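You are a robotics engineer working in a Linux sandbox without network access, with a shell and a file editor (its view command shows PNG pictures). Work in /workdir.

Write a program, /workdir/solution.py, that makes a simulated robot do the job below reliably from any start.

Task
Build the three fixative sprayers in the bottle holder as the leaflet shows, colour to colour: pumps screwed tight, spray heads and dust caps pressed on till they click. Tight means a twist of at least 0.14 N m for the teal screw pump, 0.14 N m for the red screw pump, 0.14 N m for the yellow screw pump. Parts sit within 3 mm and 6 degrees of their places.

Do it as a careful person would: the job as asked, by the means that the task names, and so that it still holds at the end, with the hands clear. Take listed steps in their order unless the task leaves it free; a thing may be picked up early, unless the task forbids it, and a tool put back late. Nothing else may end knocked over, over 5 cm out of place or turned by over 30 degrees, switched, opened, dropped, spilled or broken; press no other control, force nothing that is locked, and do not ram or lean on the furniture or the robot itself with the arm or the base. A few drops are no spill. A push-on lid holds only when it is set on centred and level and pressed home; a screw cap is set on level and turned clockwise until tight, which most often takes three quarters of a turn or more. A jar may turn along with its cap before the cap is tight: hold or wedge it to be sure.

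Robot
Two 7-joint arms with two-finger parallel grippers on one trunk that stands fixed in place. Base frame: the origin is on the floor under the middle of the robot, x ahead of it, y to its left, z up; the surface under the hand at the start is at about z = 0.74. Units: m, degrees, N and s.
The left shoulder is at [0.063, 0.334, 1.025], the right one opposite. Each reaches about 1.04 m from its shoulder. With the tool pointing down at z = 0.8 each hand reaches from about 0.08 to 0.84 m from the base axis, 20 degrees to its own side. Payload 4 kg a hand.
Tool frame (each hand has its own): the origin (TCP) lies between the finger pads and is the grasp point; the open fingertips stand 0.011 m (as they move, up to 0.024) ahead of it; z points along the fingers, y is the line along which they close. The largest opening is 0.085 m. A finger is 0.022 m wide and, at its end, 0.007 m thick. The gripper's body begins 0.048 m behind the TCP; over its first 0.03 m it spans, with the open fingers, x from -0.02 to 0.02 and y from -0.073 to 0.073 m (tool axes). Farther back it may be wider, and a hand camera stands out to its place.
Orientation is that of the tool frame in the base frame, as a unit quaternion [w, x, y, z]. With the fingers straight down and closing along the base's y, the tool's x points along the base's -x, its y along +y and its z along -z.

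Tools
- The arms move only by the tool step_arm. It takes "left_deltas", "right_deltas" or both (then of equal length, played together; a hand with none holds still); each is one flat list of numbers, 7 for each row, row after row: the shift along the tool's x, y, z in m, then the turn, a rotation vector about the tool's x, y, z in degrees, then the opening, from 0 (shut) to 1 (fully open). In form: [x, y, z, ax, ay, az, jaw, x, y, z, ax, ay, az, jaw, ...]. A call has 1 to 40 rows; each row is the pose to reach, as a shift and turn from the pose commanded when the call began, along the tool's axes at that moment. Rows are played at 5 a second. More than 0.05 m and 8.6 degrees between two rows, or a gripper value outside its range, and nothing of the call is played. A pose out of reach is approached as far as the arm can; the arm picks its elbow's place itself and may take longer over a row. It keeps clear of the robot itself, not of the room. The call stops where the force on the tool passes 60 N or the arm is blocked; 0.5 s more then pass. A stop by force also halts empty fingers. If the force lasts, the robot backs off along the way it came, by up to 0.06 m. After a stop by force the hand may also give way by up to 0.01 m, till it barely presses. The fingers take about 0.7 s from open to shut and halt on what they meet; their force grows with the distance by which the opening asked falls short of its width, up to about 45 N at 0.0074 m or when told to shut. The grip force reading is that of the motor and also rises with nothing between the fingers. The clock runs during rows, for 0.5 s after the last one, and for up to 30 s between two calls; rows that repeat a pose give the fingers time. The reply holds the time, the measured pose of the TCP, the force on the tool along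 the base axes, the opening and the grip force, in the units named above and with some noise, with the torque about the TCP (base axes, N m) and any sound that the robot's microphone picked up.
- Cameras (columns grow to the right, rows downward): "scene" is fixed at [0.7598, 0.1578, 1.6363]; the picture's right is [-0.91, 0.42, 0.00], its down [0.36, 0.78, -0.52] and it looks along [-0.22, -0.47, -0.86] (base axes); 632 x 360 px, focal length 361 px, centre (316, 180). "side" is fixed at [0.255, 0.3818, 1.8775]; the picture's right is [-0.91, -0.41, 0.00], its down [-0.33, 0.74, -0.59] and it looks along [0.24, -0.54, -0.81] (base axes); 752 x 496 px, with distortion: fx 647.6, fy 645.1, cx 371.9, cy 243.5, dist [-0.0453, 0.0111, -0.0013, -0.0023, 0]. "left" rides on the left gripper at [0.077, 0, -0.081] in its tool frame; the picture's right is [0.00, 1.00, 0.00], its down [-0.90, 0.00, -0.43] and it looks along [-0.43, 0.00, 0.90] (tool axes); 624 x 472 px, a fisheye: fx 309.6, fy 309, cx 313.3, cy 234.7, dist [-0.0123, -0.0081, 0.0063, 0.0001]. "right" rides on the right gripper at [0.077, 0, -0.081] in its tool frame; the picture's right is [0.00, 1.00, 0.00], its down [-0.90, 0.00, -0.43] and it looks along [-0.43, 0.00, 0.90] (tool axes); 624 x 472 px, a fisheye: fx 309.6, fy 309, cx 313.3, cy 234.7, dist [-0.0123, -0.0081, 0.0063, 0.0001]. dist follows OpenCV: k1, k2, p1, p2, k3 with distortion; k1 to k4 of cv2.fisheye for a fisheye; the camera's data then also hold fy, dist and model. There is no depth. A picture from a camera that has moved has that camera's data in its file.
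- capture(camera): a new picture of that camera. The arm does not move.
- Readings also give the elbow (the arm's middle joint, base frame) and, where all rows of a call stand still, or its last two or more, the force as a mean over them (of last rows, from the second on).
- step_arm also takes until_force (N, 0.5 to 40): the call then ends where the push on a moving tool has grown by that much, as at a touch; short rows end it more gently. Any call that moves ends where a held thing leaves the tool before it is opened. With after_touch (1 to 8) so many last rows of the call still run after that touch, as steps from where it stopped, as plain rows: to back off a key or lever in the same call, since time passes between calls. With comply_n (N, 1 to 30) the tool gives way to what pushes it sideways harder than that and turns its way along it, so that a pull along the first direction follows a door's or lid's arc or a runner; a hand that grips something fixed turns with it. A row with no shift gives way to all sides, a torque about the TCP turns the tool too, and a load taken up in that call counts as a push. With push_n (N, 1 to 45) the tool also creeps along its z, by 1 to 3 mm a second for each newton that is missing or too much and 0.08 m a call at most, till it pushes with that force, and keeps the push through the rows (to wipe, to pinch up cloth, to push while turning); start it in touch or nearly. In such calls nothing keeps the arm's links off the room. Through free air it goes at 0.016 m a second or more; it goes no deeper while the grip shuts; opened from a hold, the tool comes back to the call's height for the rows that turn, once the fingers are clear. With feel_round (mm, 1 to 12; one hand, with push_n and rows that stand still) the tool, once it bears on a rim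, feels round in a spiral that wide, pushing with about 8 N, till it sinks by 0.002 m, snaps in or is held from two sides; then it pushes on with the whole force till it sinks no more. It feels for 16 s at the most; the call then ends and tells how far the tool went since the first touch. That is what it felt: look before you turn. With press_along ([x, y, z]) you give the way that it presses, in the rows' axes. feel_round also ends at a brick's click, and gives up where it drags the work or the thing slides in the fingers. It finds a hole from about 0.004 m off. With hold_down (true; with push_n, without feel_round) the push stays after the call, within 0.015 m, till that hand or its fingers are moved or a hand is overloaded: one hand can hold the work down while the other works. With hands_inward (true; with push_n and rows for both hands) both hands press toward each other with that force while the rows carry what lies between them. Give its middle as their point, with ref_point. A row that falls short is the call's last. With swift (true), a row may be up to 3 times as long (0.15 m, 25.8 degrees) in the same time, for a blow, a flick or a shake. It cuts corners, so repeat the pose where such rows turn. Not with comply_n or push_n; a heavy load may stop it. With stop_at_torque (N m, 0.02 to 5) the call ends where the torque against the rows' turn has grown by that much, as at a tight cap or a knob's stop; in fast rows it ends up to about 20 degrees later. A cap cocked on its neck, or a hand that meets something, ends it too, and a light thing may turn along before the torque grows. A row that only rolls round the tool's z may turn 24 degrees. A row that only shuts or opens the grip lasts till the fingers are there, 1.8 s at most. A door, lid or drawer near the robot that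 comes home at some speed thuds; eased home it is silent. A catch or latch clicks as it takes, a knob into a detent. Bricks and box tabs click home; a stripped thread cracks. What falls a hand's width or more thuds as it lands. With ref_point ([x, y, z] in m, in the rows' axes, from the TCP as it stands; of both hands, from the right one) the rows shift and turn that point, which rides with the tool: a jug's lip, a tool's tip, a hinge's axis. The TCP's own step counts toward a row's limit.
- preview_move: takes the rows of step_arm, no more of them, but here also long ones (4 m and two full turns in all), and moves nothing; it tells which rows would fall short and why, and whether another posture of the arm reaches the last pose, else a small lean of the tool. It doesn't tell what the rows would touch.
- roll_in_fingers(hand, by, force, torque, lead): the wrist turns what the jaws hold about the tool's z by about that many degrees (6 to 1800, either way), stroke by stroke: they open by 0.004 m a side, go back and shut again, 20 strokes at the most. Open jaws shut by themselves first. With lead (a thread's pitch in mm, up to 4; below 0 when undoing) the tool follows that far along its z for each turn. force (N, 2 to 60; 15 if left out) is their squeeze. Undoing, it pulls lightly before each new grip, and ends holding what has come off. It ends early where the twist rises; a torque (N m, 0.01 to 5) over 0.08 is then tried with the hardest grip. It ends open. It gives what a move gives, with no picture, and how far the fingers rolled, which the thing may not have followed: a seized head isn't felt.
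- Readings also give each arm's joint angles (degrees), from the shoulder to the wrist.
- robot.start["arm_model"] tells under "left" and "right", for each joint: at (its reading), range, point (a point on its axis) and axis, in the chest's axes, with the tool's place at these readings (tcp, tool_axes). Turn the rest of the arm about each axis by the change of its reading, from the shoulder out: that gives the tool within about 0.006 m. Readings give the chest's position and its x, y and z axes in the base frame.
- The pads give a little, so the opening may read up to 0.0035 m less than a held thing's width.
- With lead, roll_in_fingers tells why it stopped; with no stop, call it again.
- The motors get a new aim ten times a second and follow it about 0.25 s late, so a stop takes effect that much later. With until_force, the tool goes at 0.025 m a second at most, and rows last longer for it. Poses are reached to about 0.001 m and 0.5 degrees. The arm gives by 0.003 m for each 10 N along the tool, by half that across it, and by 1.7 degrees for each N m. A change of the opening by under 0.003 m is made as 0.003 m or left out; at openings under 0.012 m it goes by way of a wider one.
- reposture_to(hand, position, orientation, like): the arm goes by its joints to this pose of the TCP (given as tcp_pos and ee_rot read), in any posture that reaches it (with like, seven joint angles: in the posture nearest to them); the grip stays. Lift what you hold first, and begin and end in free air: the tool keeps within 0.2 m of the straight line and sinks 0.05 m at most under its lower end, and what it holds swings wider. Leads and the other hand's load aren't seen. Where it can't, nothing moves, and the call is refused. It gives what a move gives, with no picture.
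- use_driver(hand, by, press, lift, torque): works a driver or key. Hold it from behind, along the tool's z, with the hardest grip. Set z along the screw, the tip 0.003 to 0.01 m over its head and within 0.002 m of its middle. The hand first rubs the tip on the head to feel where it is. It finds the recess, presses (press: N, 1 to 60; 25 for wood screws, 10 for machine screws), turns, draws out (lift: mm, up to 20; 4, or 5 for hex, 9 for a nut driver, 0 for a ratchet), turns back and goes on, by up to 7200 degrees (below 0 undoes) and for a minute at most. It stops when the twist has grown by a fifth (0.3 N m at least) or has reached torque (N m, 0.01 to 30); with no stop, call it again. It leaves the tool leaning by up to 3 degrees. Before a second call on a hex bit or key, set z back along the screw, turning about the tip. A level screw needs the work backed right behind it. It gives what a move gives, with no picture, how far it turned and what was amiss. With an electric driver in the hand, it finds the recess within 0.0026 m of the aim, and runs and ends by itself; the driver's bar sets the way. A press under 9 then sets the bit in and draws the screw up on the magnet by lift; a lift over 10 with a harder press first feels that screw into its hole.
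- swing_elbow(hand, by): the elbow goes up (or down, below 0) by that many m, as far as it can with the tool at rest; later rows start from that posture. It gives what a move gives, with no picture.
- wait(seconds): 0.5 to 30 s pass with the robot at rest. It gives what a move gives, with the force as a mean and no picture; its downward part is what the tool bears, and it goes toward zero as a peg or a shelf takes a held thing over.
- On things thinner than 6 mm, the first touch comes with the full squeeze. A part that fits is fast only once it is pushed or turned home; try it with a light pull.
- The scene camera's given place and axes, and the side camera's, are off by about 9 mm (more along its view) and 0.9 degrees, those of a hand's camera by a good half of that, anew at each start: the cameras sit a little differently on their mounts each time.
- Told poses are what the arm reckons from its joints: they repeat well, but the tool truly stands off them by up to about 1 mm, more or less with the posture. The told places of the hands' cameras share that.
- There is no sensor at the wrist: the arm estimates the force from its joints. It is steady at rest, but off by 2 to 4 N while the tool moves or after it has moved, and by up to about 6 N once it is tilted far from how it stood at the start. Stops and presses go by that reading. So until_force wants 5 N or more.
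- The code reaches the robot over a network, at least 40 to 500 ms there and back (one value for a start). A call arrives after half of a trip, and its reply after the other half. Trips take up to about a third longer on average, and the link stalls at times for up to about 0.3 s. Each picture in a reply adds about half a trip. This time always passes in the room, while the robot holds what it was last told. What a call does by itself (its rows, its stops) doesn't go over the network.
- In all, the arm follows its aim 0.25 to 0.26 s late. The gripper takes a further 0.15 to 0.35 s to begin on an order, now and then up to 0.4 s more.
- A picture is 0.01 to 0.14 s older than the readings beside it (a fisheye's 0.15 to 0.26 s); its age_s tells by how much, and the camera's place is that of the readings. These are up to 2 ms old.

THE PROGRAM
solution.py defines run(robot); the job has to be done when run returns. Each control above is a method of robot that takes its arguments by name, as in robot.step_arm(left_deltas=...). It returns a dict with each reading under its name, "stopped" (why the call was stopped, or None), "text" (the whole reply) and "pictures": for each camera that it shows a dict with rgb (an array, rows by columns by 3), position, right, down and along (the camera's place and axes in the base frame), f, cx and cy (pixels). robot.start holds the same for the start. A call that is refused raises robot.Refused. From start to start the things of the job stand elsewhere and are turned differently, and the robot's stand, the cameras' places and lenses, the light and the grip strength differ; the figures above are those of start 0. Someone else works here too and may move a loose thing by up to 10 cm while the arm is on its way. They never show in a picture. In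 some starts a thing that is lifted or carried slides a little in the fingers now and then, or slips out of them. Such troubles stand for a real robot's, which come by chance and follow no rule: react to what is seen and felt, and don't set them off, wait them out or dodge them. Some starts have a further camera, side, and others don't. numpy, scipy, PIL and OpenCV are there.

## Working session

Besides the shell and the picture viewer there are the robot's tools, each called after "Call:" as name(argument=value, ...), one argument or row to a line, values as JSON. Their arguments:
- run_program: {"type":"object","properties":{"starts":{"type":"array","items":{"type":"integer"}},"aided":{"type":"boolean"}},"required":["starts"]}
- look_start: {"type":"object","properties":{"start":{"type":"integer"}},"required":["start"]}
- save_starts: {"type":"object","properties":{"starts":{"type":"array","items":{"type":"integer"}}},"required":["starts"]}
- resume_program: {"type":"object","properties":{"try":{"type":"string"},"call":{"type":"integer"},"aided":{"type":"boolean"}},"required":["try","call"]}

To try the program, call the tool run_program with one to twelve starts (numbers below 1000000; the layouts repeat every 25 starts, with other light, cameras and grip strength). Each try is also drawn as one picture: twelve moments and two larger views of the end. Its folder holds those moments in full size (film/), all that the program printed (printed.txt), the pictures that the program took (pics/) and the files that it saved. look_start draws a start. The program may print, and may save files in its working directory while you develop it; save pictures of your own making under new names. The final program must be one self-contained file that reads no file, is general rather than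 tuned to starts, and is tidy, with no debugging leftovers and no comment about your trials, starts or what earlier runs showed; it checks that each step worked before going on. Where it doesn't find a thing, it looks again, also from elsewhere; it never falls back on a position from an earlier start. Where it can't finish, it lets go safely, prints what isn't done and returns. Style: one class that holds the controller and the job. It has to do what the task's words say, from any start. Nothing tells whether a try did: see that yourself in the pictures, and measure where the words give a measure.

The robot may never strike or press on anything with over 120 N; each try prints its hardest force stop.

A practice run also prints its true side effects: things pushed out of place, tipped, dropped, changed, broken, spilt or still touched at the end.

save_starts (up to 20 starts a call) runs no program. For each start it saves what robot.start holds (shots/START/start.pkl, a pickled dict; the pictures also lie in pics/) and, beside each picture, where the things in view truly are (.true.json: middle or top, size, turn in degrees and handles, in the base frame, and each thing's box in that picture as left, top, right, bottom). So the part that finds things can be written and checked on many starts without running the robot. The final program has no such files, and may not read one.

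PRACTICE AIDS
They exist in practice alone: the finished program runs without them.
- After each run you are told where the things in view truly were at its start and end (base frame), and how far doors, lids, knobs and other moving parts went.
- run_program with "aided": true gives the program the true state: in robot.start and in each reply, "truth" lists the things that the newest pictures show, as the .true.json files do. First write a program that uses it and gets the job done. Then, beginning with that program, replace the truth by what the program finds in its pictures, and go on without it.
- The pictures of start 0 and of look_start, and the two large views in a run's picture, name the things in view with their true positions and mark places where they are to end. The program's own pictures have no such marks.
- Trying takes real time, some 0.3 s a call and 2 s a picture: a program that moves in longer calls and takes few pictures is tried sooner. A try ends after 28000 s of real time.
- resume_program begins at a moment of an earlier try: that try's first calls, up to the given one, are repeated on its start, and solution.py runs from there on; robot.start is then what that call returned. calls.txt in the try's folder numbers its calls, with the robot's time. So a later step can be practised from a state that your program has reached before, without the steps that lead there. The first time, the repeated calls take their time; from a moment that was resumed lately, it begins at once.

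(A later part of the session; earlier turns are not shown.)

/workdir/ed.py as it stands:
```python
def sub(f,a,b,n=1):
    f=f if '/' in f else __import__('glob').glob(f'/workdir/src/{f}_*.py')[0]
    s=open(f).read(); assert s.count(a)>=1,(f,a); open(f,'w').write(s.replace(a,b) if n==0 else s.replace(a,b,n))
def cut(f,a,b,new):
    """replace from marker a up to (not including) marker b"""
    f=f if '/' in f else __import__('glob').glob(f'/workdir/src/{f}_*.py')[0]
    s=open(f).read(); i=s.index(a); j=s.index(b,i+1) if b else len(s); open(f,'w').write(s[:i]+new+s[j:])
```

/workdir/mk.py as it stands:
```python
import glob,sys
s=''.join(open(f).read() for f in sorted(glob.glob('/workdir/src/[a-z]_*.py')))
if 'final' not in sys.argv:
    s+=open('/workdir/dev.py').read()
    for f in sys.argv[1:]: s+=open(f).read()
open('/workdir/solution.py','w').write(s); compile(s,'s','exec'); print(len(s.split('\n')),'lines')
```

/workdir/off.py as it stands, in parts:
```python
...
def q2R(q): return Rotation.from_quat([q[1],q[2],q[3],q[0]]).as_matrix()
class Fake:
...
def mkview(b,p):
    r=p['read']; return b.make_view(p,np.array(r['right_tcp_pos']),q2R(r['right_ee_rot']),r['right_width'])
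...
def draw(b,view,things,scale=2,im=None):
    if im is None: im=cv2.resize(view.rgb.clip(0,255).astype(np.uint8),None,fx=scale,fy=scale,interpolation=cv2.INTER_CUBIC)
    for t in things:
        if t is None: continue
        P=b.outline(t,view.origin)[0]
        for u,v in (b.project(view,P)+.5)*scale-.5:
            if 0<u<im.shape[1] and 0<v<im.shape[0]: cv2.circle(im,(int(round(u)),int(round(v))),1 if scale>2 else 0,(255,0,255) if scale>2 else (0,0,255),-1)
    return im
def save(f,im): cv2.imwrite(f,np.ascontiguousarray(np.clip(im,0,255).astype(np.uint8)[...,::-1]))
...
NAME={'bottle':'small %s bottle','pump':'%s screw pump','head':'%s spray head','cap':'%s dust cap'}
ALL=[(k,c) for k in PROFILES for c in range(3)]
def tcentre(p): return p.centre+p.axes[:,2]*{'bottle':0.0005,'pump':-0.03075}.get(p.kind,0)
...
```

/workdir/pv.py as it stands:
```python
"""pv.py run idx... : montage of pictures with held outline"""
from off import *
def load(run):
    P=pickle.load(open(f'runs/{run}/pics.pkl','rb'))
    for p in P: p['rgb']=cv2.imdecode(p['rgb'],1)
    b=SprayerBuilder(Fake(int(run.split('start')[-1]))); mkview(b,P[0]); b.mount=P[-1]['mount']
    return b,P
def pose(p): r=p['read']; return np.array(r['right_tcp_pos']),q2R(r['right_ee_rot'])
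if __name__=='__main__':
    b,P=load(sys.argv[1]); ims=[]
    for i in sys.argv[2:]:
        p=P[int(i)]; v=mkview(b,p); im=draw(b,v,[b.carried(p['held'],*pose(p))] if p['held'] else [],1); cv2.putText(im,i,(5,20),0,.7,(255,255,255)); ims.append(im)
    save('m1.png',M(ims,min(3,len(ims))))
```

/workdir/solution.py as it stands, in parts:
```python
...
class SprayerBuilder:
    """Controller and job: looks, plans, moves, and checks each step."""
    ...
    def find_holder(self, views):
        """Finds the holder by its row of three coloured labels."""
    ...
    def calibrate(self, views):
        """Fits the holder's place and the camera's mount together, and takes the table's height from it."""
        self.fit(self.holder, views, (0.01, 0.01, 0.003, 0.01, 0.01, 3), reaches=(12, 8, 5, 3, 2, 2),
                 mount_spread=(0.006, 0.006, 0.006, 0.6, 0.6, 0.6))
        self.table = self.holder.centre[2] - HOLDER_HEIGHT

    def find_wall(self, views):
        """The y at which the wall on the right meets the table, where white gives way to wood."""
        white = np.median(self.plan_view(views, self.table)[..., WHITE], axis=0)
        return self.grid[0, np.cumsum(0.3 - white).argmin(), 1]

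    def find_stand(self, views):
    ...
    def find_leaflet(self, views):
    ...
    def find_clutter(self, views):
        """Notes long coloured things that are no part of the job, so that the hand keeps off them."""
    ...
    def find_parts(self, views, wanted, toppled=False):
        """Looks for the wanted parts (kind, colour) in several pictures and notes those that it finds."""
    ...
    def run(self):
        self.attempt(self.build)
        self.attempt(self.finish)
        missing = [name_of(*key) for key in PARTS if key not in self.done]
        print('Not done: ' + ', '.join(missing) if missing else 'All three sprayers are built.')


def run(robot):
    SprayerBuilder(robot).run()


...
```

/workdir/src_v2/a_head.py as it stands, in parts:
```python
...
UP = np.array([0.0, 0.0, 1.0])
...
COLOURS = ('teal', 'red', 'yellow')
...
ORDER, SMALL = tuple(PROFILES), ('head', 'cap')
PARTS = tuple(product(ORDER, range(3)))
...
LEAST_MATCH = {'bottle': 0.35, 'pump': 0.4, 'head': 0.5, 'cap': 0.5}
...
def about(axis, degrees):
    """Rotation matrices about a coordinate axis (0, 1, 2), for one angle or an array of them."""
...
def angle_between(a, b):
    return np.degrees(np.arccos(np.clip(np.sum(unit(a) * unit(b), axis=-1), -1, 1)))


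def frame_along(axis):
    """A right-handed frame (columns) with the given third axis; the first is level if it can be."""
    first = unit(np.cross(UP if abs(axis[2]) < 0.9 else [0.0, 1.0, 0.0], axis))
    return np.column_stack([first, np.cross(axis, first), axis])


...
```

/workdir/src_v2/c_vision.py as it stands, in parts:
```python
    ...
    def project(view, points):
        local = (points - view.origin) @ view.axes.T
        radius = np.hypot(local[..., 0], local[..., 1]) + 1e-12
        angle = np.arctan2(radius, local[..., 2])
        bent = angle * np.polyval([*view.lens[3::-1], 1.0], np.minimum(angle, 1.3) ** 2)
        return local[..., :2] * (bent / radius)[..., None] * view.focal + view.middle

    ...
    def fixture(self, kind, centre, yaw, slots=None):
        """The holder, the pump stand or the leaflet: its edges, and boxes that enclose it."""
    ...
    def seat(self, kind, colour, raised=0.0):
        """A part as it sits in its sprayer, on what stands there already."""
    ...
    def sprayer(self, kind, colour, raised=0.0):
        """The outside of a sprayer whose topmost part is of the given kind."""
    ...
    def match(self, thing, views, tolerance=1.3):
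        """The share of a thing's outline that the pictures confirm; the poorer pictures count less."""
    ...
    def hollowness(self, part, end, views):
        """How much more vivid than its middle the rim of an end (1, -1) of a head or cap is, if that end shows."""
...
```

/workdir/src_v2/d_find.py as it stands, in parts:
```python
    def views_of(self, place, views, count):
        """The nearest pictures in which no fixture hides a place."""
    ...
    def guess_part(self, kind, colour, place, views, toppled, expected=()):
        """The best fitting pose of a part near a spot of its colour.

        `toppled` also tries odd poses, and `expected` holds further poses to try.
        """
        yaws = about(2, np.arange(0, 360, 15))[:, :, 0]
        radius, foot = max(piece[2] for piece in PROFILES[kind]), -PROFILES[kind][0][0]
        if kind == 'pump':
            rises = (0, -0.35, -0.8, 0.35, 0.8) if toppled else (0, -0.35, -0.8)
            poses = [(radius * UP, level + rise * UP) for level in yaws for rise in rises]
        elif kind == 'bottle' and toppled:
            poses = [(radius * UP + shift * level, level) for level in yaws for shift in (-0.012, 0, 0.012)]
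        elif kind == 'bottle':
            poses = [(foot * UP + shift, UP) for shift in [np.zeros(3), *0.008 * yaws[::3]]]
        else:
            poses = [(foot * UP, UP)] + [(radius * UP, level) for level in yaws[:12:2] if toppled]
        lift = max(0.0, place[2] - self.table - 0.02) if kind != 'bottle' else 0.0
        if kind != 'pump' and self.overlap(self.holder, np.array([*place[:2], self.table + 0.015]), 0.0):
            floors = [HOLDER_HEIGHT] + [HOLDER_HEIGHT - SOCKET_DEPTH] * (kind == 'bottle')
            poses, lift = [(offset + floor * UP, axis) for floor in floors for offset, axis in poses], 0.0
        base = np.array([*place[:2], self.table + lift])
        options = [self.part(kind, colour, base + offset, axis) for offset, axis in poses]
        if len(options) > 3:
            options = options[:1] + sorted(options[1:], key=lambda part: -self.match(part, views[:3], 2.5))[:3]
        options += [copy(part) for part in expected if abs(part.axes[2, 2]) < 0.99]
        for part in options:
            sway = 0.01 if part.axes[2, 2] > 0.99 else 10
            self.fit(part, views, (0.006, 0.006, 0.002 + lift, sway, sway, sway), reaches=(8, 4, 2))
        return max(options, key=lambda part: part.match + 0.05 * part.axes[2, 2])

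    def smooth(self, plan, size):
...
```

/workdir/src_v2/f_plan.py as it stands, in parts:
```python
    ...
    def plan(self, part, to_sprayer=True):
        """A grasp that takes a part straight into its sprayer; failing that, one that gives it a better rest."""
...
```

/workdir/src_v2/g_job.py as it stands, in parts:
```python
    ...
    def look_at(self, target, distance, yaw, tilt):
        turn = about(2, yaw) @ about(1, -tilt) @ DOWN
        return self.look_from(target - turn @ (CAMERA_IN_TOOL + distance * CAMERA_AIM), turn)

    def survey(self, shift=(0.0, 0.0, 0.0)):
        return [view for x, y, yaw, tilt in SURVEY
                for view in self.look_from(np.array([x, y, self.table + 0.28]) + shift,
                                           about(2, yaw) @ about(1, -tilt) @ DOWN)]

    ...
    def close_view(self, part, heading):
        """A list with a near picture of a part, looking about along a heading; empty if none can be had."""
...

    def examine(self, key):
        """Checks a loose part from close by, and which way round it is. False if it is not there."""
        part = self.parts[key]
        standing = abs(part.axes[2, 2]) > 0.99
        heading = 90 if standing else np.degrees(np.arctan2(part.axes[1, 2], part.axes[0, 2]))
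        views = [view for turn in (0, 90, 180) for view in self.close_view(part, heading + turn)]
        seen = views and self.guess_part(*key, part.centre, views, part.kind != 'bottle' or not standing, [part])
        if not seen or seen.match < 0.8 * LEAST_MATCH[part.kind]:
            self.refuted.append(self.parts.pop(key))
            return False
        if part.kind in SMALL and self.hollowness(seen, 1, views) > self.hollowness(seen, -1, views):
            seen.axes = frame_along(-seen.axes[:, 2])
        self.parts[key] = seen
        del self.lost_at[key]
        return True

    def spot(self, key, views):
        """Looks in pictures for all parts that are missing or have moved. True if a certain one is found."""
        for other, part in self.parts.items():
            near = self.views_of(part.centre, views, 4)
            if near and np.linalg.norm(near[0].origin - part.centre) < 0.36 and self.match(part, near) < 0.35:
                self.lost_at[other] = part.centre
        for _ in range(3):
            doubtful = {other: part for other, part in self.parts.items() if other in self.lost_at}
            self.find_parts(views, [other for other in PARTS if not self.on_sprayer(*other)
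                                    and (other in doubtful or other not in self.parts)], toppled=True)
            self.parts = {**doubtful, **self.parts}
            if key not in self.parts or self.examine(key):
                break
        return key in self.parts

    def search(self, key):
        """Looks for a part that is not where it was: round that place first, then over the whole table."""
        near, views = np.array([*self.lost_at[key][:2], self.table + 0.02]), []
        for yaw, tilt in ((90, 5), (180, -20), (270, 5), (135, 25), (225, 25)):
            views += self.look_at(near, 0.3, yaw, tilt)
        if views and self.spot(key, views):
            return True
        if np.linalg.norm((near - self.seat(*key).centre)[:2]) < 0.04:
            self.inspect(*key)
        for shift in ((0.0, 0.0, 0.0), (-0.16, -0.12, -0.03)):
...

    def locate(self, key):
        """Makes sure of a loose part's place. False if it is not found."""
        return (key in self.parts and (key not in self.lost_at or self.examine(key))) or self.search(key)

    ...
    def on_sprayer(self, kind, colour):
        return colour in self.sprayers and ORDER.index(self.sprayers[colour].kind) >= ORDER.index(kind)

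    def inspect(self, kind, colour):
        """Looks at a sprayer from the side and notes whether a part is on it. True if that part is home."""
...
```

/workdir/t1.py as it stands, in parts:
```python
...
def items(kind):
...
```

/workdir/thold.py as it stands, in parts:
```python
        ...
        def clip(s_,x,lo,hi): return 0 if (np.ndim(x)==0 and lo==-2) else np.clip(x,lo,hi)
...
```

```bash
cd /workdir && python3 mk.py final && cmp solution.py solution_final_v2.py; cat runs/031_start313/pics/741_right.json; cat > fl.py <<'E'
"""load the pictures of an unaided final run in the form of pics.pkl"""
from off import *
import json
def load_final(run):
    Q=pickle.load(open('runs/032_start313/pics.pkl','rb'))[0]; r=Q['read']; R=q2R(r['right_ee_rot']); A=np.array([Q['right'],Q['down'],Q['along']])@R; o=(np.array(Q['position'])-r['right_tcp_pos'])@R
    P=[]
    for f in sorted(glob.glob(f'runs/{run}/pics/*_right.json'))[1:]:
        p=json.load(open(f)); p['rgb']=cv2.imread(f[:-4]+'png')[...,::-1].copy(); p['id']=os.path.basename(f)[:3]
        Rt=Rotation.from_matrix(np.array([p['right'],p['down'],p['along']]).T@A); x,y,z,w=Rt.as_quat()
        p['read']=dict(right_tcp_pos=np.array(p['position'])-Rt.as_matrix()@o,right_ee_rot=[w,x,y,z],right_width=0.085); P.append(p)
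    return P
def world_final(run):
    P=load_final(run); b=SprayerBuilder(Fake(int(run.split('start')[-1]))); V=[mkview(b,p) for p in P[:13]]
    b.holder=b.find_holder(V[:9]); b.calibrate(V); b.wall=b.find_wall(V); b.stand,b.leaflet=b.find_stand(V),b.find_leaflet(V); b.find_clutter(V); b.find_parts(V,ALL)
    places=np.array([t.centre[:2] for t in (b.holder,*b.parts.values())]); b.region=places.min(0)-.01,places.max(0)+.01; b.robot=None
    return b,P
if __name__=='__main__':
    b,P=world_final(sys.argv[1]); pickle.dump(b,open('wf.pkl','wb')); print(b.clutter)
    for i,p in enumerate(P):
        if i>60:
            o=np.array(p['position']); a=np.array(p['along']); print(i,p['id'],p['read']['right_tcp_pos'].round(2),'aim',(o+a*(0.76-o[2])/a[2])[:2].round(2),'d18',(o+0.18*a).round(2))
E
python3 fl.py 031_start313
```

```text
1519 lines
{"position": [0.5249, -0.2614, 0.8602], "right": [1.0, -0.0013, 0.0017], "down": [-0.0021, -0.593, 0.8052], "along": [-0.0001, -0.8052, -0.593], "f": 309.6, "cx": 313.3, "cy": 234.7, "fy": 309.0, "dist": [-0.0123, -0.0081, 0.0063, 0.0001], "model": "fisheye", "age_s": 0.24}[(array([0.683, 0.071, 0.757]), array([[ 1.   ,  0.001,  0.   ],
       [ 0.001, -1.   ,  0.   ],
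       [-0.   ,  0.   ,  1.   ]]), array([0.152, 0.013, 0.018]))]
61 528 [ 0.67 -0.04  0.83] aim [ 0.69 -0.04] d18 [ 0.68 -0.04  0.75]
62 537 [ 0.67 -0.28  0.94] aim [ 0.67 -0.22] d18 [ 0.67 -0.28  0.86]
63 539 [ 0.65 -0.22  0.96] aim [ 0.67 -0.22] d18 [ 0.68 -0.22  0.88]
64 541 [ 0.67 -0.15  0.94] aim [ 0.67 -0.22] d18 [ 0.67 -0.16  0.86]
65 544 [0.66 0.01 0.82] aim [0.66 0.04] d18 [0.66 0.05 0.75]
66 546 [ 0.59 -0.01  0.82] aim [0.56 0.  ] d18 [0.55 0.01 0.75]
67 548 [ 0.66 -0.01  0.94] aim [0.66 0.05] d18 [ 0.66 -0.01  0.86]
68 550 [0.65 0.06 0.95] aim [0.66 0.05] d18 [0.67 0.05 0.88]
69 552 [0.59 0.06 0.94] aim [ 0.59 -0.  ] d18 [0.59 0.06 0.86]
70 555 [ 0.64 -0.06  0.91] aim [0.55 0.02] d18 [ 0.61 -0.04  0.83]
71 557 [ 0.53 -0.02  0.91] aim [ 0.44 -0.11] d18 [ 0.51 -0.04  0.84]
72 561 [ 0.76 -0.32  0.83] aim [ 0.77 -0.32] d18 [ 0.76 -0.32  0.75]
73 563 [ 0.76 -0.32  0.83] aim [ 0.77 -0.31] d18 [ 0.76 -0.32  0.75]
74 565 [ 0.76 -0.32  0.83] aim [ 0.76 -0.32] d18 [ 0.76 -0.32  0.75]
75 568 [ 0.62 -0.49  0.89] aim [ 0.62 -0.38] d18 [ 0.62 -0.46  0.82]
76 570 [ 0.59 -0.4   0.85] aim [ 0.61 -0.4 ] d18 [ 0.62 -0.4   0.78]
77 572 [ 0.63 -0.37  0.92] aim [ 0.61 -0.41] d18 [ 0.63 -0.37  0.84]
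78 574 [ 0.6  -0.4   0.85] aim [ 0.61 -0.4 ] d18 [ 0.61 -0.4   0.77]
79 577 [ 0.57 -0.33  0.84] aim [ 0.57 -0.33] d18 [ 0.57 -0.33  0.75]
80 588 [ 0.62 -0.47  0.94] aim [ 0.62 -0.41] d18 [ 0.62 -0.47  0.86]
81 590 [ 0.6  -0.4   0.96] aim [ 0.62 -0.4 ] d18 [ 0.63 -0.4   0.88]
82 592 [ 0.62 -0.34  0.94] aim [ 0.62 -0.4 ] d18 [ 0.62 -0.34  0.86]
83 594 [ 0.65 -0.32  0.91] aim [ 0.56 -0.41] d18 [ 0.63 -0.35  0.84]
84 596 [ 0.66 -0.03  0.85] aim [0.66 0.03] d18 [0.66 0.   0.78]
85 598 [ 0.56 -0.05  0.85] aim [ 0.5  -0.05] d18 [ 0.52 -0.05  0.78]
86 600 [ 0.59 -0.02  0.85] aim [ 0.59 -0.08] d18 [ 0.59 -0.05  0.78]
87 604 [ 0.6  -0.48  0.84] aim [ 0.62 -0.44] d18 [ 0.62 -0.45  0.77]
88 606 [ 0.59 -0.45  0.84] aim [ 0.61 -0.45] d18 [ 0.62 -0.45  0.77]
89 608 [ 0.6  -0.47  0.84] aim [ 0.61 -0.45] d18 [ 0.62 -0.45  0.77]
90 610 [ 0.62 -0.51  0.94] aim [ 0.61 -0.45] d18 [ 0.62 -0.51  0.86]
91 612 [ 0.6  -0.45  0.95] aim [ 0.62 -0.45] d18 [ 0.63 -0.45  0.88]
92 614 [ 0.62 -0.38  0.94] aim [ 0.61 -0.44] d18 [ 0.62 -0.39  0.86]
93 616 [ 0.61 -0.5   0.91] aim [ 0.52 -0.41] d18 [ 0.59 -0.47  0.84]
94 618 [ 0.62 -0.5   0.88] aim [ 0.62 -0.4 ] d18 [ 0.62 -0.46  0.81]
95 620 [ 0.59 -0.41  0.84] aim [ 0.62 -0.41] d18 [ 0.62 -0.41  0.77]
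96 622 [ 0.63 -0.38  0.91] aim [ 0.61 -0.41] d18 [ 0.63 -0.38  0.83]
97 624 [ 0.62 -0.47  0.94] aim [ 0.62 -0.41] d18 [ 0.62 -0.47  0.86]
98 626 [ 0.6  -0.41  0.96] aim [ 0.61 -0.41] d18 [ 0.63 -0.41  0.88]
99 629 [ 0.61 -0.34  0.94] aim [ 0.61 -0.41] d18 [ 0.62 -0.35  0.86]
100 631 [ 0.65 -0.32  0.91] aim [ 0.56 -0.41] d18 [ 0.63 -0.35  0.84]
101 634 [ 0.6  -0.48  0.84] aim [ 0.62 -0.44] d18 [ 0.62 -0.45  0.77]
102 636 [ 0.59 -0.44  0.84] aim [ 0.61 -0.45] d18 [ 0.62 -0.45  0.77]
103 638 [ 0.6  -0.47  0.84] aim [ 0.62 -0.45] d18 [ 0.62 -0.45  0.77]
104 640 [ 0.62 -0.5   0.89] aim [ 0.62 -0.38] d18 [ 0.62 -0.46  0.82]
105 642 [ 0.59 -0.4   0.85] aim [ 0.61 -0.4 ] d18 [ 0.62 -0.4   0.77]
106 644 [ 0.58 -0.32  0.89] aim [ 0.62 -0.42] d18 [ 0.59 -0.35  0.82]
107 647 [ 0.61 -0.48  0.94] aim [ 0.61 -0.41] d18 [ 0.61 -0.47  0.86]
108 649 [ 0.6  -0.41  0.95] aim [ 0.62 -0.41] d18 [ 0.63 -0.41  0.88]
109 651 [ 0.61 -0.34  0.94] aim [ 0.62 -0.41] d18 [ 0.62 -0.35  0.86]
110 654 [ 0.65 -0.32  0.91] aim [ 0.56 -0.41] d18 [ 0.63 -0.35  0.84]
111 656 [ 0.62 -0.38  0.95] aim [ 0.73 -0.57] d18 [ 0.64 -0.41  0.88]
112 659 [ 0.62 -0.48  0.95] aim [ 0.73 -0.28] d18 [ 0.64 -0.44  0.88]
113 661 [ 0.58 -0.6   1.02] aim [ 0.58 -0.52] d18 [ 0.58 -0.6   0.94]
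114 663 [ 0.58 -0.35  1.02] aim [ 0.58 -0.27] d18 [ 0.58 -0.35  0.94]
115 665 [ 0.58 -0.1   1.02] aim [ 0.58 -0.02] d18 [ 0.58 -0.1   0.94]
116 667 [ 0.6  -0.05  1.02] aim [ 0.59 -0.05] d18 [ 0.62 -0.05  0.94]
117 669 [ 0.6  -0.33  1.02] aim [ 0.52 -0.33] d18 [ 0.6  -0.33  0.94]
118 671 [ 0.6  -0.6   1.02] aim [ 0.58 -0.6 ] d18 [ 0.62 -0.6   0.94]
119 673 [ 0.58 -0.55  1.02] aim [ 0.58 -0.63] d18 [ 0.58 -0.55  0.94]
120 675 [ 0.58 -0.28  1.02] aim [ 0.58 -0.37] d18 [ 0.58 -0.28  0.94]
121 677 [ 0.56 -0.02  1.02] aim [ 0.56 -0.11] d18 [ 0.56 -0.02  0.94]
122 680 [0.66 0.01 0.82] aim [0.66 0.04] d18 [0.66 0.05 0.75]
123 682 [ 0.55 -0.02  0.82] aim [ 0.53 -0.02] d18 [ 0.51 -0.02  0.75]
124 685 [ 0.66 -0.01  0.94] aim [0.66 0.06] d18 [ 0.66 -0.    0.86]
125 687 [0.65 0.06 0.95] aim [0.66 0.06] d18 [0.67 0.06 0.88]
126 689 [0.59 0.06 0.94] aim [ 0.59 -0.  ] d18 [0.59 0.06 0.86]
127 691 [ 0.64 -0.06  0.91] aim [0.55 0.02] d18 [ 0.61 -0.04  0.84]
128 693 [ 0.53 -0.02  0.91] aim [ 0.44 -0.1 ] d18 [ 0.5  -0.04  0.84]
129 697 [ 0.62 -0.49  0.89] aim [ 0.62 -0.38] d18 [ 0.62 -0.46  0.82]
130 699 [ 0.59 -0.4   0.86] aim [ 0.61 -0.4 ] d18 [ 0.61 -0.4   0.78]
131 701 [ 0.63 -0.37  0.92] aim [ 0.61 -0.41] d18 [ 0.63 -0.37  0.84]
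132 703 [ 0.57 -0.38  0.84] aim [ 0.63 -0.41] d18 [ 0.62 -0.41  0.79]
133 705 [ 0.73 -0.24  0.83] aim [ 0.75 -0.25] d18 [ 0.74 -0.25  0.75]
134 712 [ 0.64 -0.26  0.95] aim [ 0.62 -0.26] d18 [ 0.66 -0.26  0.87]
135 734 [ 0.62 -0.2   0.95] aim [ 0.73 -0.4 ] d18 [ 0.64 -0.24  0.88]
136 737 [ 0.52 -0.44  0.83] aim [ 0.52 -0.42] d18 [ 0.52 -0.41  0.75]
137 739 [ 0.53 -0.41  0.84] aim [ 0.53 -0.41] d18 [ 0.53 -0.41  0.75]
138 741 [ 0.52 -0.37  0.83] aim [ 0.52 -0.4 ] d18 [ 0.52 -0.41  0.75]
139 743 [ 0.52 -0.41  0.84] aim [ 0.53 -0.41] d18 [ 0.52 -0.41  0.75]
140 750 [ 0.65 -0.34  0.95] aim [ 0.59 -0.34] d18 [ 0.65 -0.34  0.87]
141 767 [ 0.62 -0.29  0.95] aim [ 0.73 -0.49] d18 [ 0.64 -0.33  0.88]
```

```bash
cd /workdir && cat > t13.py <<'E'
from fl import *
b=pickle.load(open('wf.pkl','rb')); P=load_final('031_start313')
for k in list(b.parts):
    if k[0]!='cap': b.parts.pop(k)
for c in range(3): b.sprayers[c]=b.sprayer('head' if c<2 else 'pump',c)
key=('head',2); ims=[]
def crop(v,p,k=4,w=150):
    im=draw(b,v,[p],k); c=(b.project(v,p.centre)*k).astype(int); x0=np.clip(c[0]-w*2,0,im.shape[1]-4*w); y0=np.clip(c[1]-w*3//2,0,im.shape[0]-3*w); return im[y0:y0+3*w,x0:x0+4*w]
for s,ex in (((62,63,64),(65,66)),((67,68,69,70,71),(75,76,77,78)),((80,81,82,83),(84,85,86))):
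    V=[mkview(b,P[i]) for i in s]; b.parts.pop(key,None); b.find_parts(V,[key],True); p=b.parts.get(key); print(s,p and (p.centre,p.axes[:,2],p.match))
V=[mkview(b,P[i]) for i in (65,66)]; p=b.guess_part('head',2,np.array([.665,.053,.752]),V,True); print('true',p.centre,p.axes[:,2],p.match,b.hollowness(p,1,V),b.hollowness(p,-1,V)); b.parts[key]=p; print(b.plan(p))
ims=[crop(v,p) for v in V]+[crop(mkview(b,P[68]),p)]
V=[mkview(b,P[i]) for i in (75,76,77)]; q=b.guess_part('head',2,np.array([.615,-.405,.78]),V,True); print('false',q.centre,q.axes[:,2],q.match)
ims+=[crop(v,q) for v in V]
save('m1.png',M(ims,3))
E
python3 t13.py
```

```text
(62, 63, 64) (array([0.665, 0.053, 0.749]), array([-0., -0.,  1.]), 0.9221575199352374)
(67, 68, 69, 70, 71) (array([ 0.784, -0.318,  0.746]), array([-0.841,  0.542,  0.007]), 0.9622702371472349)
(80, 81, 82, 83) (array([0.663, 0.011, 0.776]), array([-0., -0.,  1.]), 0.8128825022638603)
true [0.664 0.056 0.747] [-0.137  0.978 -0.156] 0.7904713206059266 1.12 0.9402392
None
false [ 0.617 -0.405  0.774] [0.06  0.981 0.186] 0.48531740027103665
```

View /workdir/m1.png

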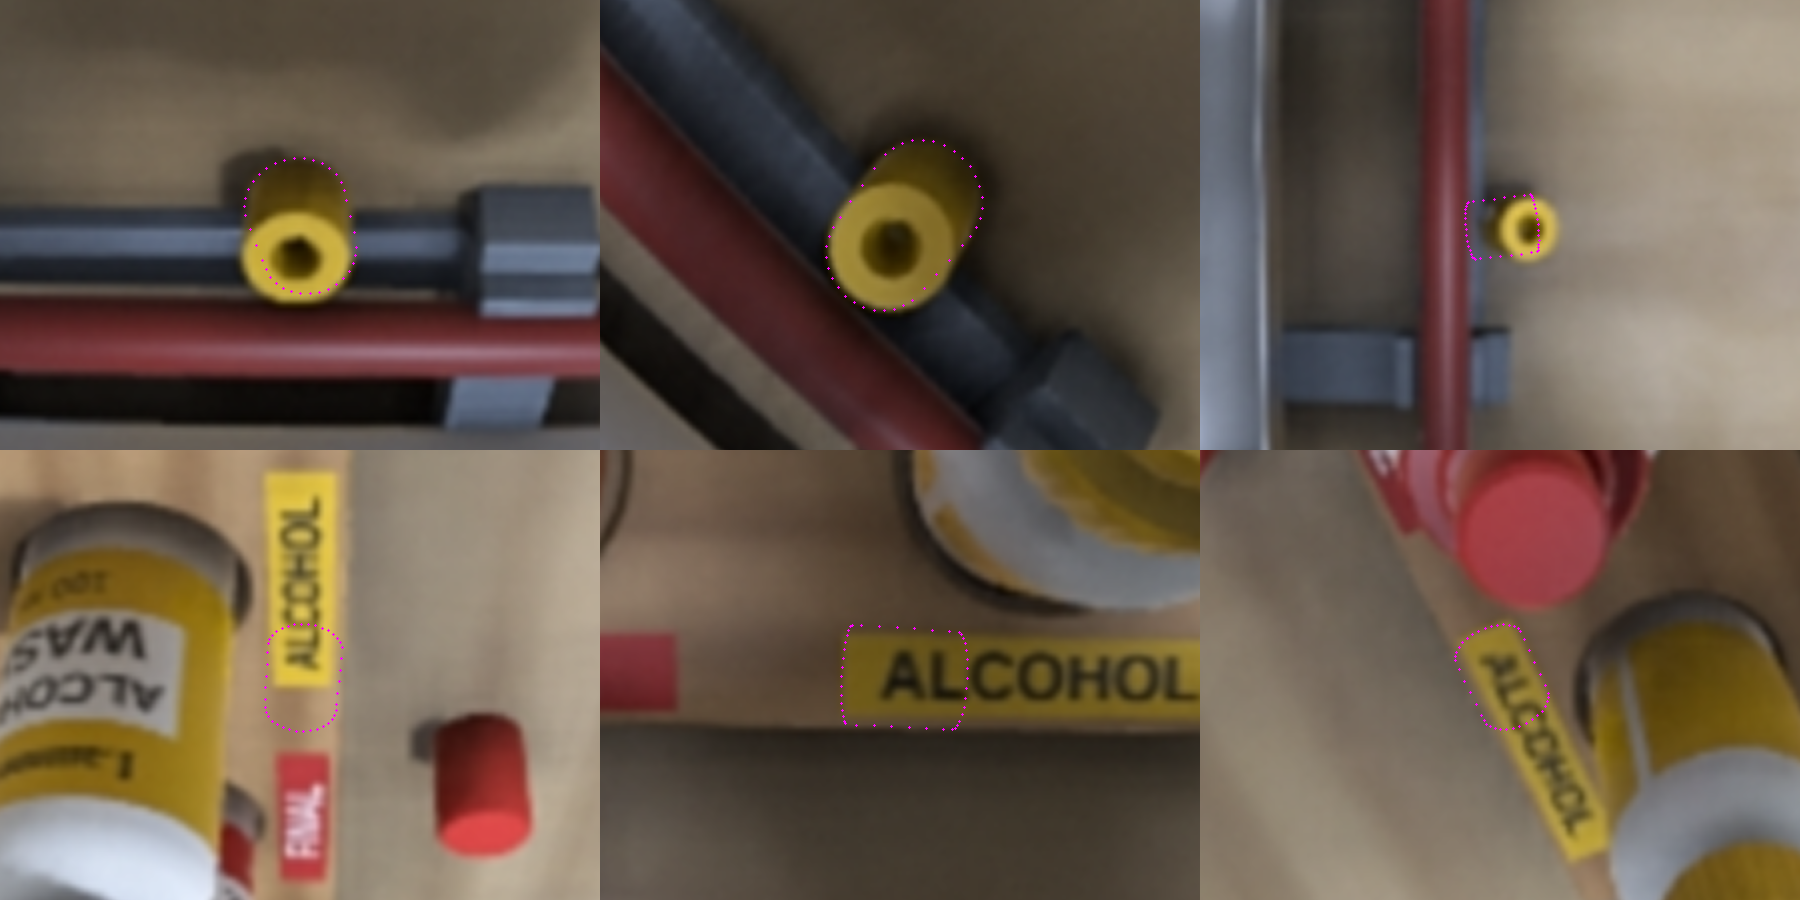

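```bash
cd /workdir && python3 - <<'E'
from ed import *
sub('d',"""        return max(options, key=lambda part: part.match + 0.05 * part.axes[2, 2])
""","""
        def likelihood(part):
            upright, leaning = part.axes[2, 2] > 0.9999, kind in SMALL and abs(part.axes[2, 2]) > 0.25
            return part.match + (0.05 if upright else -0.06 * leaning)

        return max(options, key=likelihood)
""")
cut('g',"    def examine(self, key):","    def locate(self, key):",'''    def examine(self, key):
        """Checks a loose part from close by, and which way round it is. False if it is not there.

        A part whose outline fits only weakly stays in doubt.
        """
        part = self.parts[key]
        standing = abs(part.axes[2, 2]) > 0.99
        heading = 90 if standing else np.degrees(np.arctan2(part.axes[1, 2], part.axes[0, 2]))
        views = [view for turn in (0, 90, 180) for view in self.close_view(part, heading + turn)]
        leaning = about(2, np.arange(0, 360, 60)) @ about(1, 35) @ UP if part.kind in SMALL else ()
        expected = [part, *(self.part(*key, part.centre, axis) for axis in leaning)]
        seen = views and self.guess_part(*key, part.centre, views, part.kind != 'bottle' or not standing, expected)
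        if not seen or seen.match < 0.8 * LEAST_MATCH[part.kind]:
            self.refuted.append(self.parts.pop(key))
            return False
        if part.kind in SMALL and self.hollowness(seen, 1, views) > self.hollowness(seen, -1, views):
            seen.axes = frame_along(-seen.axes[:, 2])
        self.parts[key] = seen
        if seen.match > LEAST_MATCH[part.kind] + 0.15:
            del self.lost_at[key]
        return True

    def spot(self, key, views):
        """Looks in pictures for all parts that are missing or have moved. True if a certain one is surely found."""
        for other, part in self.parts.items():
            near = self.views_of(part.centre, views, 4)
            if near and np.linalg.norm(near[0].origin - part.centre) < 0.36 and self.match(part, near) < 0.35:
                self.lost_at[other] = part.centre
        for _ in range(3):
            doubtful = {other: part for other, part in self.parts.items() if other in self.lost_at}
            self.find_parts(views, [other for other in PARTS if not self.on_sprayer(*other)
                                    and (other in doubtful or other not in self.parts)], toppled=True)
            self.parts = {**doubtful, **self.parts}
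            if key not in self.parts or self.examine(key):
                break
        return key not in self.lost_at

    def search(self, key):
        """Looks for a part that is not where it was: round that place first, then over the whole table.

        A doubtful find counts only when nothing better shows anywhere.
        """
        near, views = np.array([*self.lost_at[key][:2], self.table + 0.02]), []
        for yaw, tilt in ((90, 5), (180, -20), (270, 5), (135, 25), (225, 25)):
            views += self.look_at(near, 0.3, yaw, tilt)
        if views and self.spot(key, views):
            return True
        if np.linalg.norm((near - self.seat(*key).centre)[:2]) < 0.04:
            self.inspect(*key)
        for shift in ((0.0, 0.0, 0.0), (-0.16, -0.12, -0.03)):
            if self.on_sprayer(*key):
                self.parts.pop(key, None)
                break
            views += self.survey(shift)
            if views and self.spot(key, views):
                break
            self.lost_at.update({other: part.centre for other, part in self.parts.items() if other[1] == key[1]})
        return key in self.parts

''')
E
cat > t14.py <<'E'
"""replay every logged close look with the present examine"""
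from fl import *
from pv import load
import re
def ex(b,key,centre,axis,V):
    b.parts={key:b.part(*key,centre,axis)}; b.lost_at={key:centre}; b.refuted=[]; it=iter([V,[],[]]); b.close_view=lambda *a: next(it)
    ok=b.examine(key); return b.parts.get(key)
if sys.argv[1]=='f':
    b=pickle.load(open('wf.pkl','rb')); P=load_final('031_start313'); key=('head',2)
    for ids,c in (((65,66),(.665,.053,.749)),((122,123),(.665,.053,.749)),((75,76,77),(.615,-.405,.778)),((87,88,89),(.615,-.447,.778)),((94,95,96),(.615,-.408,.778)),((101,102,103),(.615,-.447,.778)),((104,105,106),(.615,-.405,.778)),((129,130,131),(.615,-.405,.778))):
        p=ex(b,key,np.array(c),UP,[mkview(b,P[i]) for i in ids]); print(ids,p and (p.centre,p.axes[:,2],round(p.match,2)))
        if p and c[1]>0: print('   ',b.plan(p))
    sys.exit()
for d in sorted(glob.glob(sys.argv[1])):
    run=d[5:]; T=open(d+'/dev.txt').read()
    blocks=list(re.finditer(r">examine \('(\w+)', (\d)\)(.*?)<examine (\w+)(.{0,600})",T,re.S))
    blocks=[m for m in re.finditer(r">examine \('(\w+)', (\d)\)(.*?)<examine (\w+)",T,re.S)]
    if not blocks or not os.path.exists(d+'/pics.pkl'): continue
    b,P=load(run); h=re.search(r'holder \[([^\]]*)\] \(([^)]*)\)',T); b.holder=b.fixture('holder',np.array(h.group(1).split(),float),0,eval(h.group(2))); b.table=b.holder.centre[2]-.03
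    for m in blocks:
        key=(m.group(1),int(m.group(2))); ids=[int(x) for x in re.findall(r'PIC (\d+)',m.group(3))]
        n=re.search(r'>plan %s%d \[([^\]]*)\] ax \[([^\]]*)\] m (\S+)'%key,T[m.end():m.end()+300])
        if not n or not ids: continue
        th=[t for i in ids for t in P[i]['truth'] or [] if t['name']==NAME[key[0]]%COLOURS[key[1]]]
        c,a=np.array(n.group(1).split(),float),np.array(n.group(2).split(),float)
        p=ex(b,key,c,a,[mkview(b,P[i]) for i in ids])
        if not th: continue
        t=th[-1]; e0=np.linalg.norm(tcentre(b.part(*key,c,a))-t['centre'])*1e3; d0=abs(angle_between(a,UP)-t['tilt'])
        e1,d1=(np.linalg.norm(tcentre(p)-t['centre'])*1e3,abs(angle_between(p.axes[:,2],UP)-t['tilt'])) if p else (999,999)
        print(run,key[0],len(ids),f"old m {n.group(3)} e {e0:.1f} d {d0:.0f} | new m {p.match if p else 0:.2f} e {e1:.1f} d {d1:.0f} tilt {t['tilt']}")
E
python3 t14.py f; (OMP_NUM_THREADS=1 python3 t14.py 'runs/02[45]_*' > o1.txt 2>&1 &); OMP_NUM_THREADS=1 python3 t14.py 'runs/02[679]_*' > o2.txt 2>&1; sleep 20; cat o1.txt o2.txt > o3.txt; wc -l o3.txt
awk '{k=$2; n[k]++; m=$14; if($16>3.5||$18>8||m<(k=="bottle"?0.5:k=="pump"?0.55:0.65)||$8>3.5||$10>8) print} END{for(k in n) print k,n[k]}' o3.txt
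```

```text
(65, 66) (array([0.665, 0.051, 0.751]), array([-0.009,  0.377, -0.926]), 0.99)
    namespace(place=array([0.665, 0.042, 0.77 ]), turn=array([[-0.001, -1.   , -0.01 ],
       [-0.992, -0.   ,  0.125],
       [-0.125,  0.01 , -0.992]]), width=0.0144, opening=0.0324, score=np.float64(2.5455033757391403), gap=np.float64(0.0022227659674817855), direct=False)
(122, 123) (array([0.665, 0.057, 0.747]), array([-0.,  0., -1.]), 0.94)
    None
(75, 76, 77) (array([ 0.617, -0.405,  0.774]), array([0.06 , 0.981, 0.186]), 0.49)
(87, 88, 89) (array([ 0.617, -0.447,  0.775]), array([-0.103,  0.977, -0.186]), 0.44)
(94, 95, 96) (array([ 0.616, -0.406,  0.767]), array([-0.107, -0.597, -0.795]), 0.57)
(101, 102, 103) (array([ 0.618, -0.447,  0.775]), array([-0.149,  0.976, -0.159]), 0.42)
(104, 105, 106) (array([ 0.616, -0.406,  0.767]), array([-0.052, -0.637, -0.769]), 0.51)
(129, 130, 131) (array([ 0.616, -0.406,  0.768]), array([-0.084, -0.622, -0.778]), 0.59)
223 o3.txt
024_start4 pump 3 old m 0.56 e 8.6 d 9 | new m 0.89 e 0.6 d 0 tilt 88
025_start14 head 3 old m 0.54 e 10.0 d 180 | new m 0.91 e 2.0 d 0 tilt 0
025_start7 pump 3 old m 0.43 e 7.4 d 5 | new m 0.88 e 2.1 d 0 tilt 88
025_start9 cap 3 old m 0.43 e 2.8 d 90 | new m 0.92 e 0.5 d 0 tilt 90
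026_start19 pump 3 old m 0.37 e 17.3 d 18 | new m 0.86 e 0.8 d 0 tilt 88
026_start21 head 3 old m 0.43 e 6.7 d 0 | new m 0.53 e 1.2 d 0 tilt 0
026_start21 head 3 old m 0.45 e 44.7 d 83 | new m 0.42 e 36.0 d 180 tilt 0
026_start21 head 3 old m 0.41 e 35.7 d 180 | new m 0.53 e 37.0 d 159 tilt 0
026_start21 head 3 old m 0.47 e 34.0 d 180 | new m 0.52 e 35.3 d 148 tilt 0
026_start21 head 3 old m 0.52 e 36.2 d 75 | new m 0.55 e 36.0 d 73 tilt 0
026_start21 head 1 old m 0.46 e 34.5 d 67 | new m 0.47 e 33.8 d 68 tilt 0
026_start21 head 3 old m 0.81 e 157.9 d 0 | new m 0.81 e 162.0 d 12 tilt 0
027_start107 pump 3 old m 0.44 e 31.3 d 12 | new m 0.80 e 0.9 d 0 tilt 56
027_start118 cap 3 old m 0.44 e 3.2 d 0 | new m 0.45 e 3.3 d 0 tilt 180
cap 44
pump 83
head 65
bottle 31
```

```bash
cd /workdir && ls && wc -l src/*.py && cat mk.py && diff -r src src_v2
```

```text
base.py
cal0.py
cal4.pkl
cam.py
col.py
core.py
dev.py
e1.py
e10.py
e11.py
e12.py
e13.py
e2.py
e3.py
e4.py
e5.py
e6.py
e7.py
e8.py
e9.py
ed.py
fl.py
kin.py
lay.py
m1.png
m2.png
m3.png
mk.py
mont.py
o1.txt
o2.txt
o3.txt
off.py
ori.pkl
pics
pv.py
rp.py
rp2.py
rs_023_start1.pkl
rs_023_start3.pkl
rs_023_start6.pkl
rs_023_start9.pkl
runs
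rw.py
seg.sh
shots
sm.py
solution.py
solution_dev_bak.py
solution_final_v1.py
solution_final_v2.py
src
src_c5
src_c6
src_v1
src_v2
start0
summ.py
t1.py
t10.py
t11.py
t12.py
t13.py
t14.py
t2.py
t3.py
t4.py
t5.py
t6.py
t7.py
t8.py
t9.py
t_collect.py
tdraw.py
tfind.py
tgr.py
th2.py
thold.py
tin.py
tin2.py
tly.py
tmc.py
tor0.py
tor1.py
tor2.py
tor3.py
tplan.py
tplan2.py
tpump.py
tside.py
tw.py
vw.py
w0.pkl
w1.pkl
w10.pkl
w11.pkl
w2.pkl
w24.pkl
w3.pkl
w5.pkl
w6.pkl
w7.pkl
w8.pkl
w9.pkl
wf.pkl
ws_027_start100.pkl
ws_027_start102.pkl
ws_027_start103.pkl
ws_027_start105.pkl
ws_027_start107.pkl
ws_027_start111.pkl
ws_027_start113.pkl
ws_027_start114.pkl
ws_027_start118.pkl
ws_027_start120.pkl
x_drop.py
x_exp1.py
x_nohold.py
x_side.py
x_slip.py
  129 src/a_head.py
   52 src/b_init.py
  369 src/c_vision.py
  158 src/d_find.py
  210 src/e_move.py
  146 src/f_plan.py
  466 src/g_job.py
    4 src/z_run.py
 1534 total
import glob,sys
s=''.join(open(f).read() for f in sorted(glob.glob('/workdir/src/[a-z]_*.py')))
if 'final' not in sys.argv:
    s+=open('/workdir/dev.py').read()
    for f in sys.argv[1:]: s+=open(f).read()
open('/workdir/solution.py','w').write(s); compile(s,'s','exec'); print(len(s.split('\n')),'lines')
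diff -r src/d_find.py src_v2/d_find.py
39,44c39
< 
<         def likelihood(part):
<             upright, leaning = part.axes[2, 2] > 0.9999, kind in SMALL and abs(part.axes[2, 2]) > 0.25
<             return part.match + (0.05 if upright else -0.06 * leaning)
< 
<         return max(options, key=likelihood)
---
>         return max(options, key=lambda part: part.match + 0.05 * part.axes[2, 2])
diff -r src/g_job.py src_v2/g_job.py
54,57c54
<         """Checks a loose part from close by, and which way round it is. False if it is not there.
< 
<         A part whose outline fits only weakly stays in doubt.
<         """
---
>         """Checks a loose part from close by, and which way round it is. False if it is not there."""
62,64c59
<         leaning = about(2, np.arange(0, 360, 60)) @ about(1, 35) @ UP if part.kind in SMALL else ()
<         expected = [part, *(self.part(*key, part.centre, axis) for axis in leaning)]
<         seen = views and self.guess_part(*key, part.centre, views, part.kind != 'bottle' or not standing, expected)
---
>         seen = views and self.guess_part(*key, part.centre, views, part.kind != 'bottle' or not standing, [part])
71,72c66
<         if seen.match > LEAST_MATCH[part.kind] + 0.15:
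<             del self.lost_at[key]
---
>         del self.lost_at[key]
76c70
<         """Looks in pictures for all parts that are missing or have moved. True if a certain one is surely found."""
---
>         """Looks in pictures for all parts that are missing or have moved. True if a certain one is found."""
88c82
<         return key not in self.lost_at
---
>         return key in self.parts
91,94c85
<         """Looks for a part that is not where it was: round that place first, then over the whole table.
< 
<         A doubtful find counts only when nothing better shows anywhere.
<         """
---
>         """Looks for a part that is not where it was: round that place first, then over the whole table."""
103,110c94,99
<             if self.on_sprayer(*key):
<                 self.parts.pop(key, None)
<                 break
<             views += self.survey(shift)
<             if views and self.spot(key, views):
<                 break
<             self.lost_at.update({other: part.centre for other, part in self.parts.items() if other[1] == key[1]})
<         return key in self.parts
---
>             if not self.on_sprayer(*key):
>                 views += self.survey(shift)
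>                 if views and self.spot(key, views):
>                     return True
>                 self.lost_at.update({other: part.centre for other, part in self.parts.items() if other[1] == key[1]})
>         return False
```

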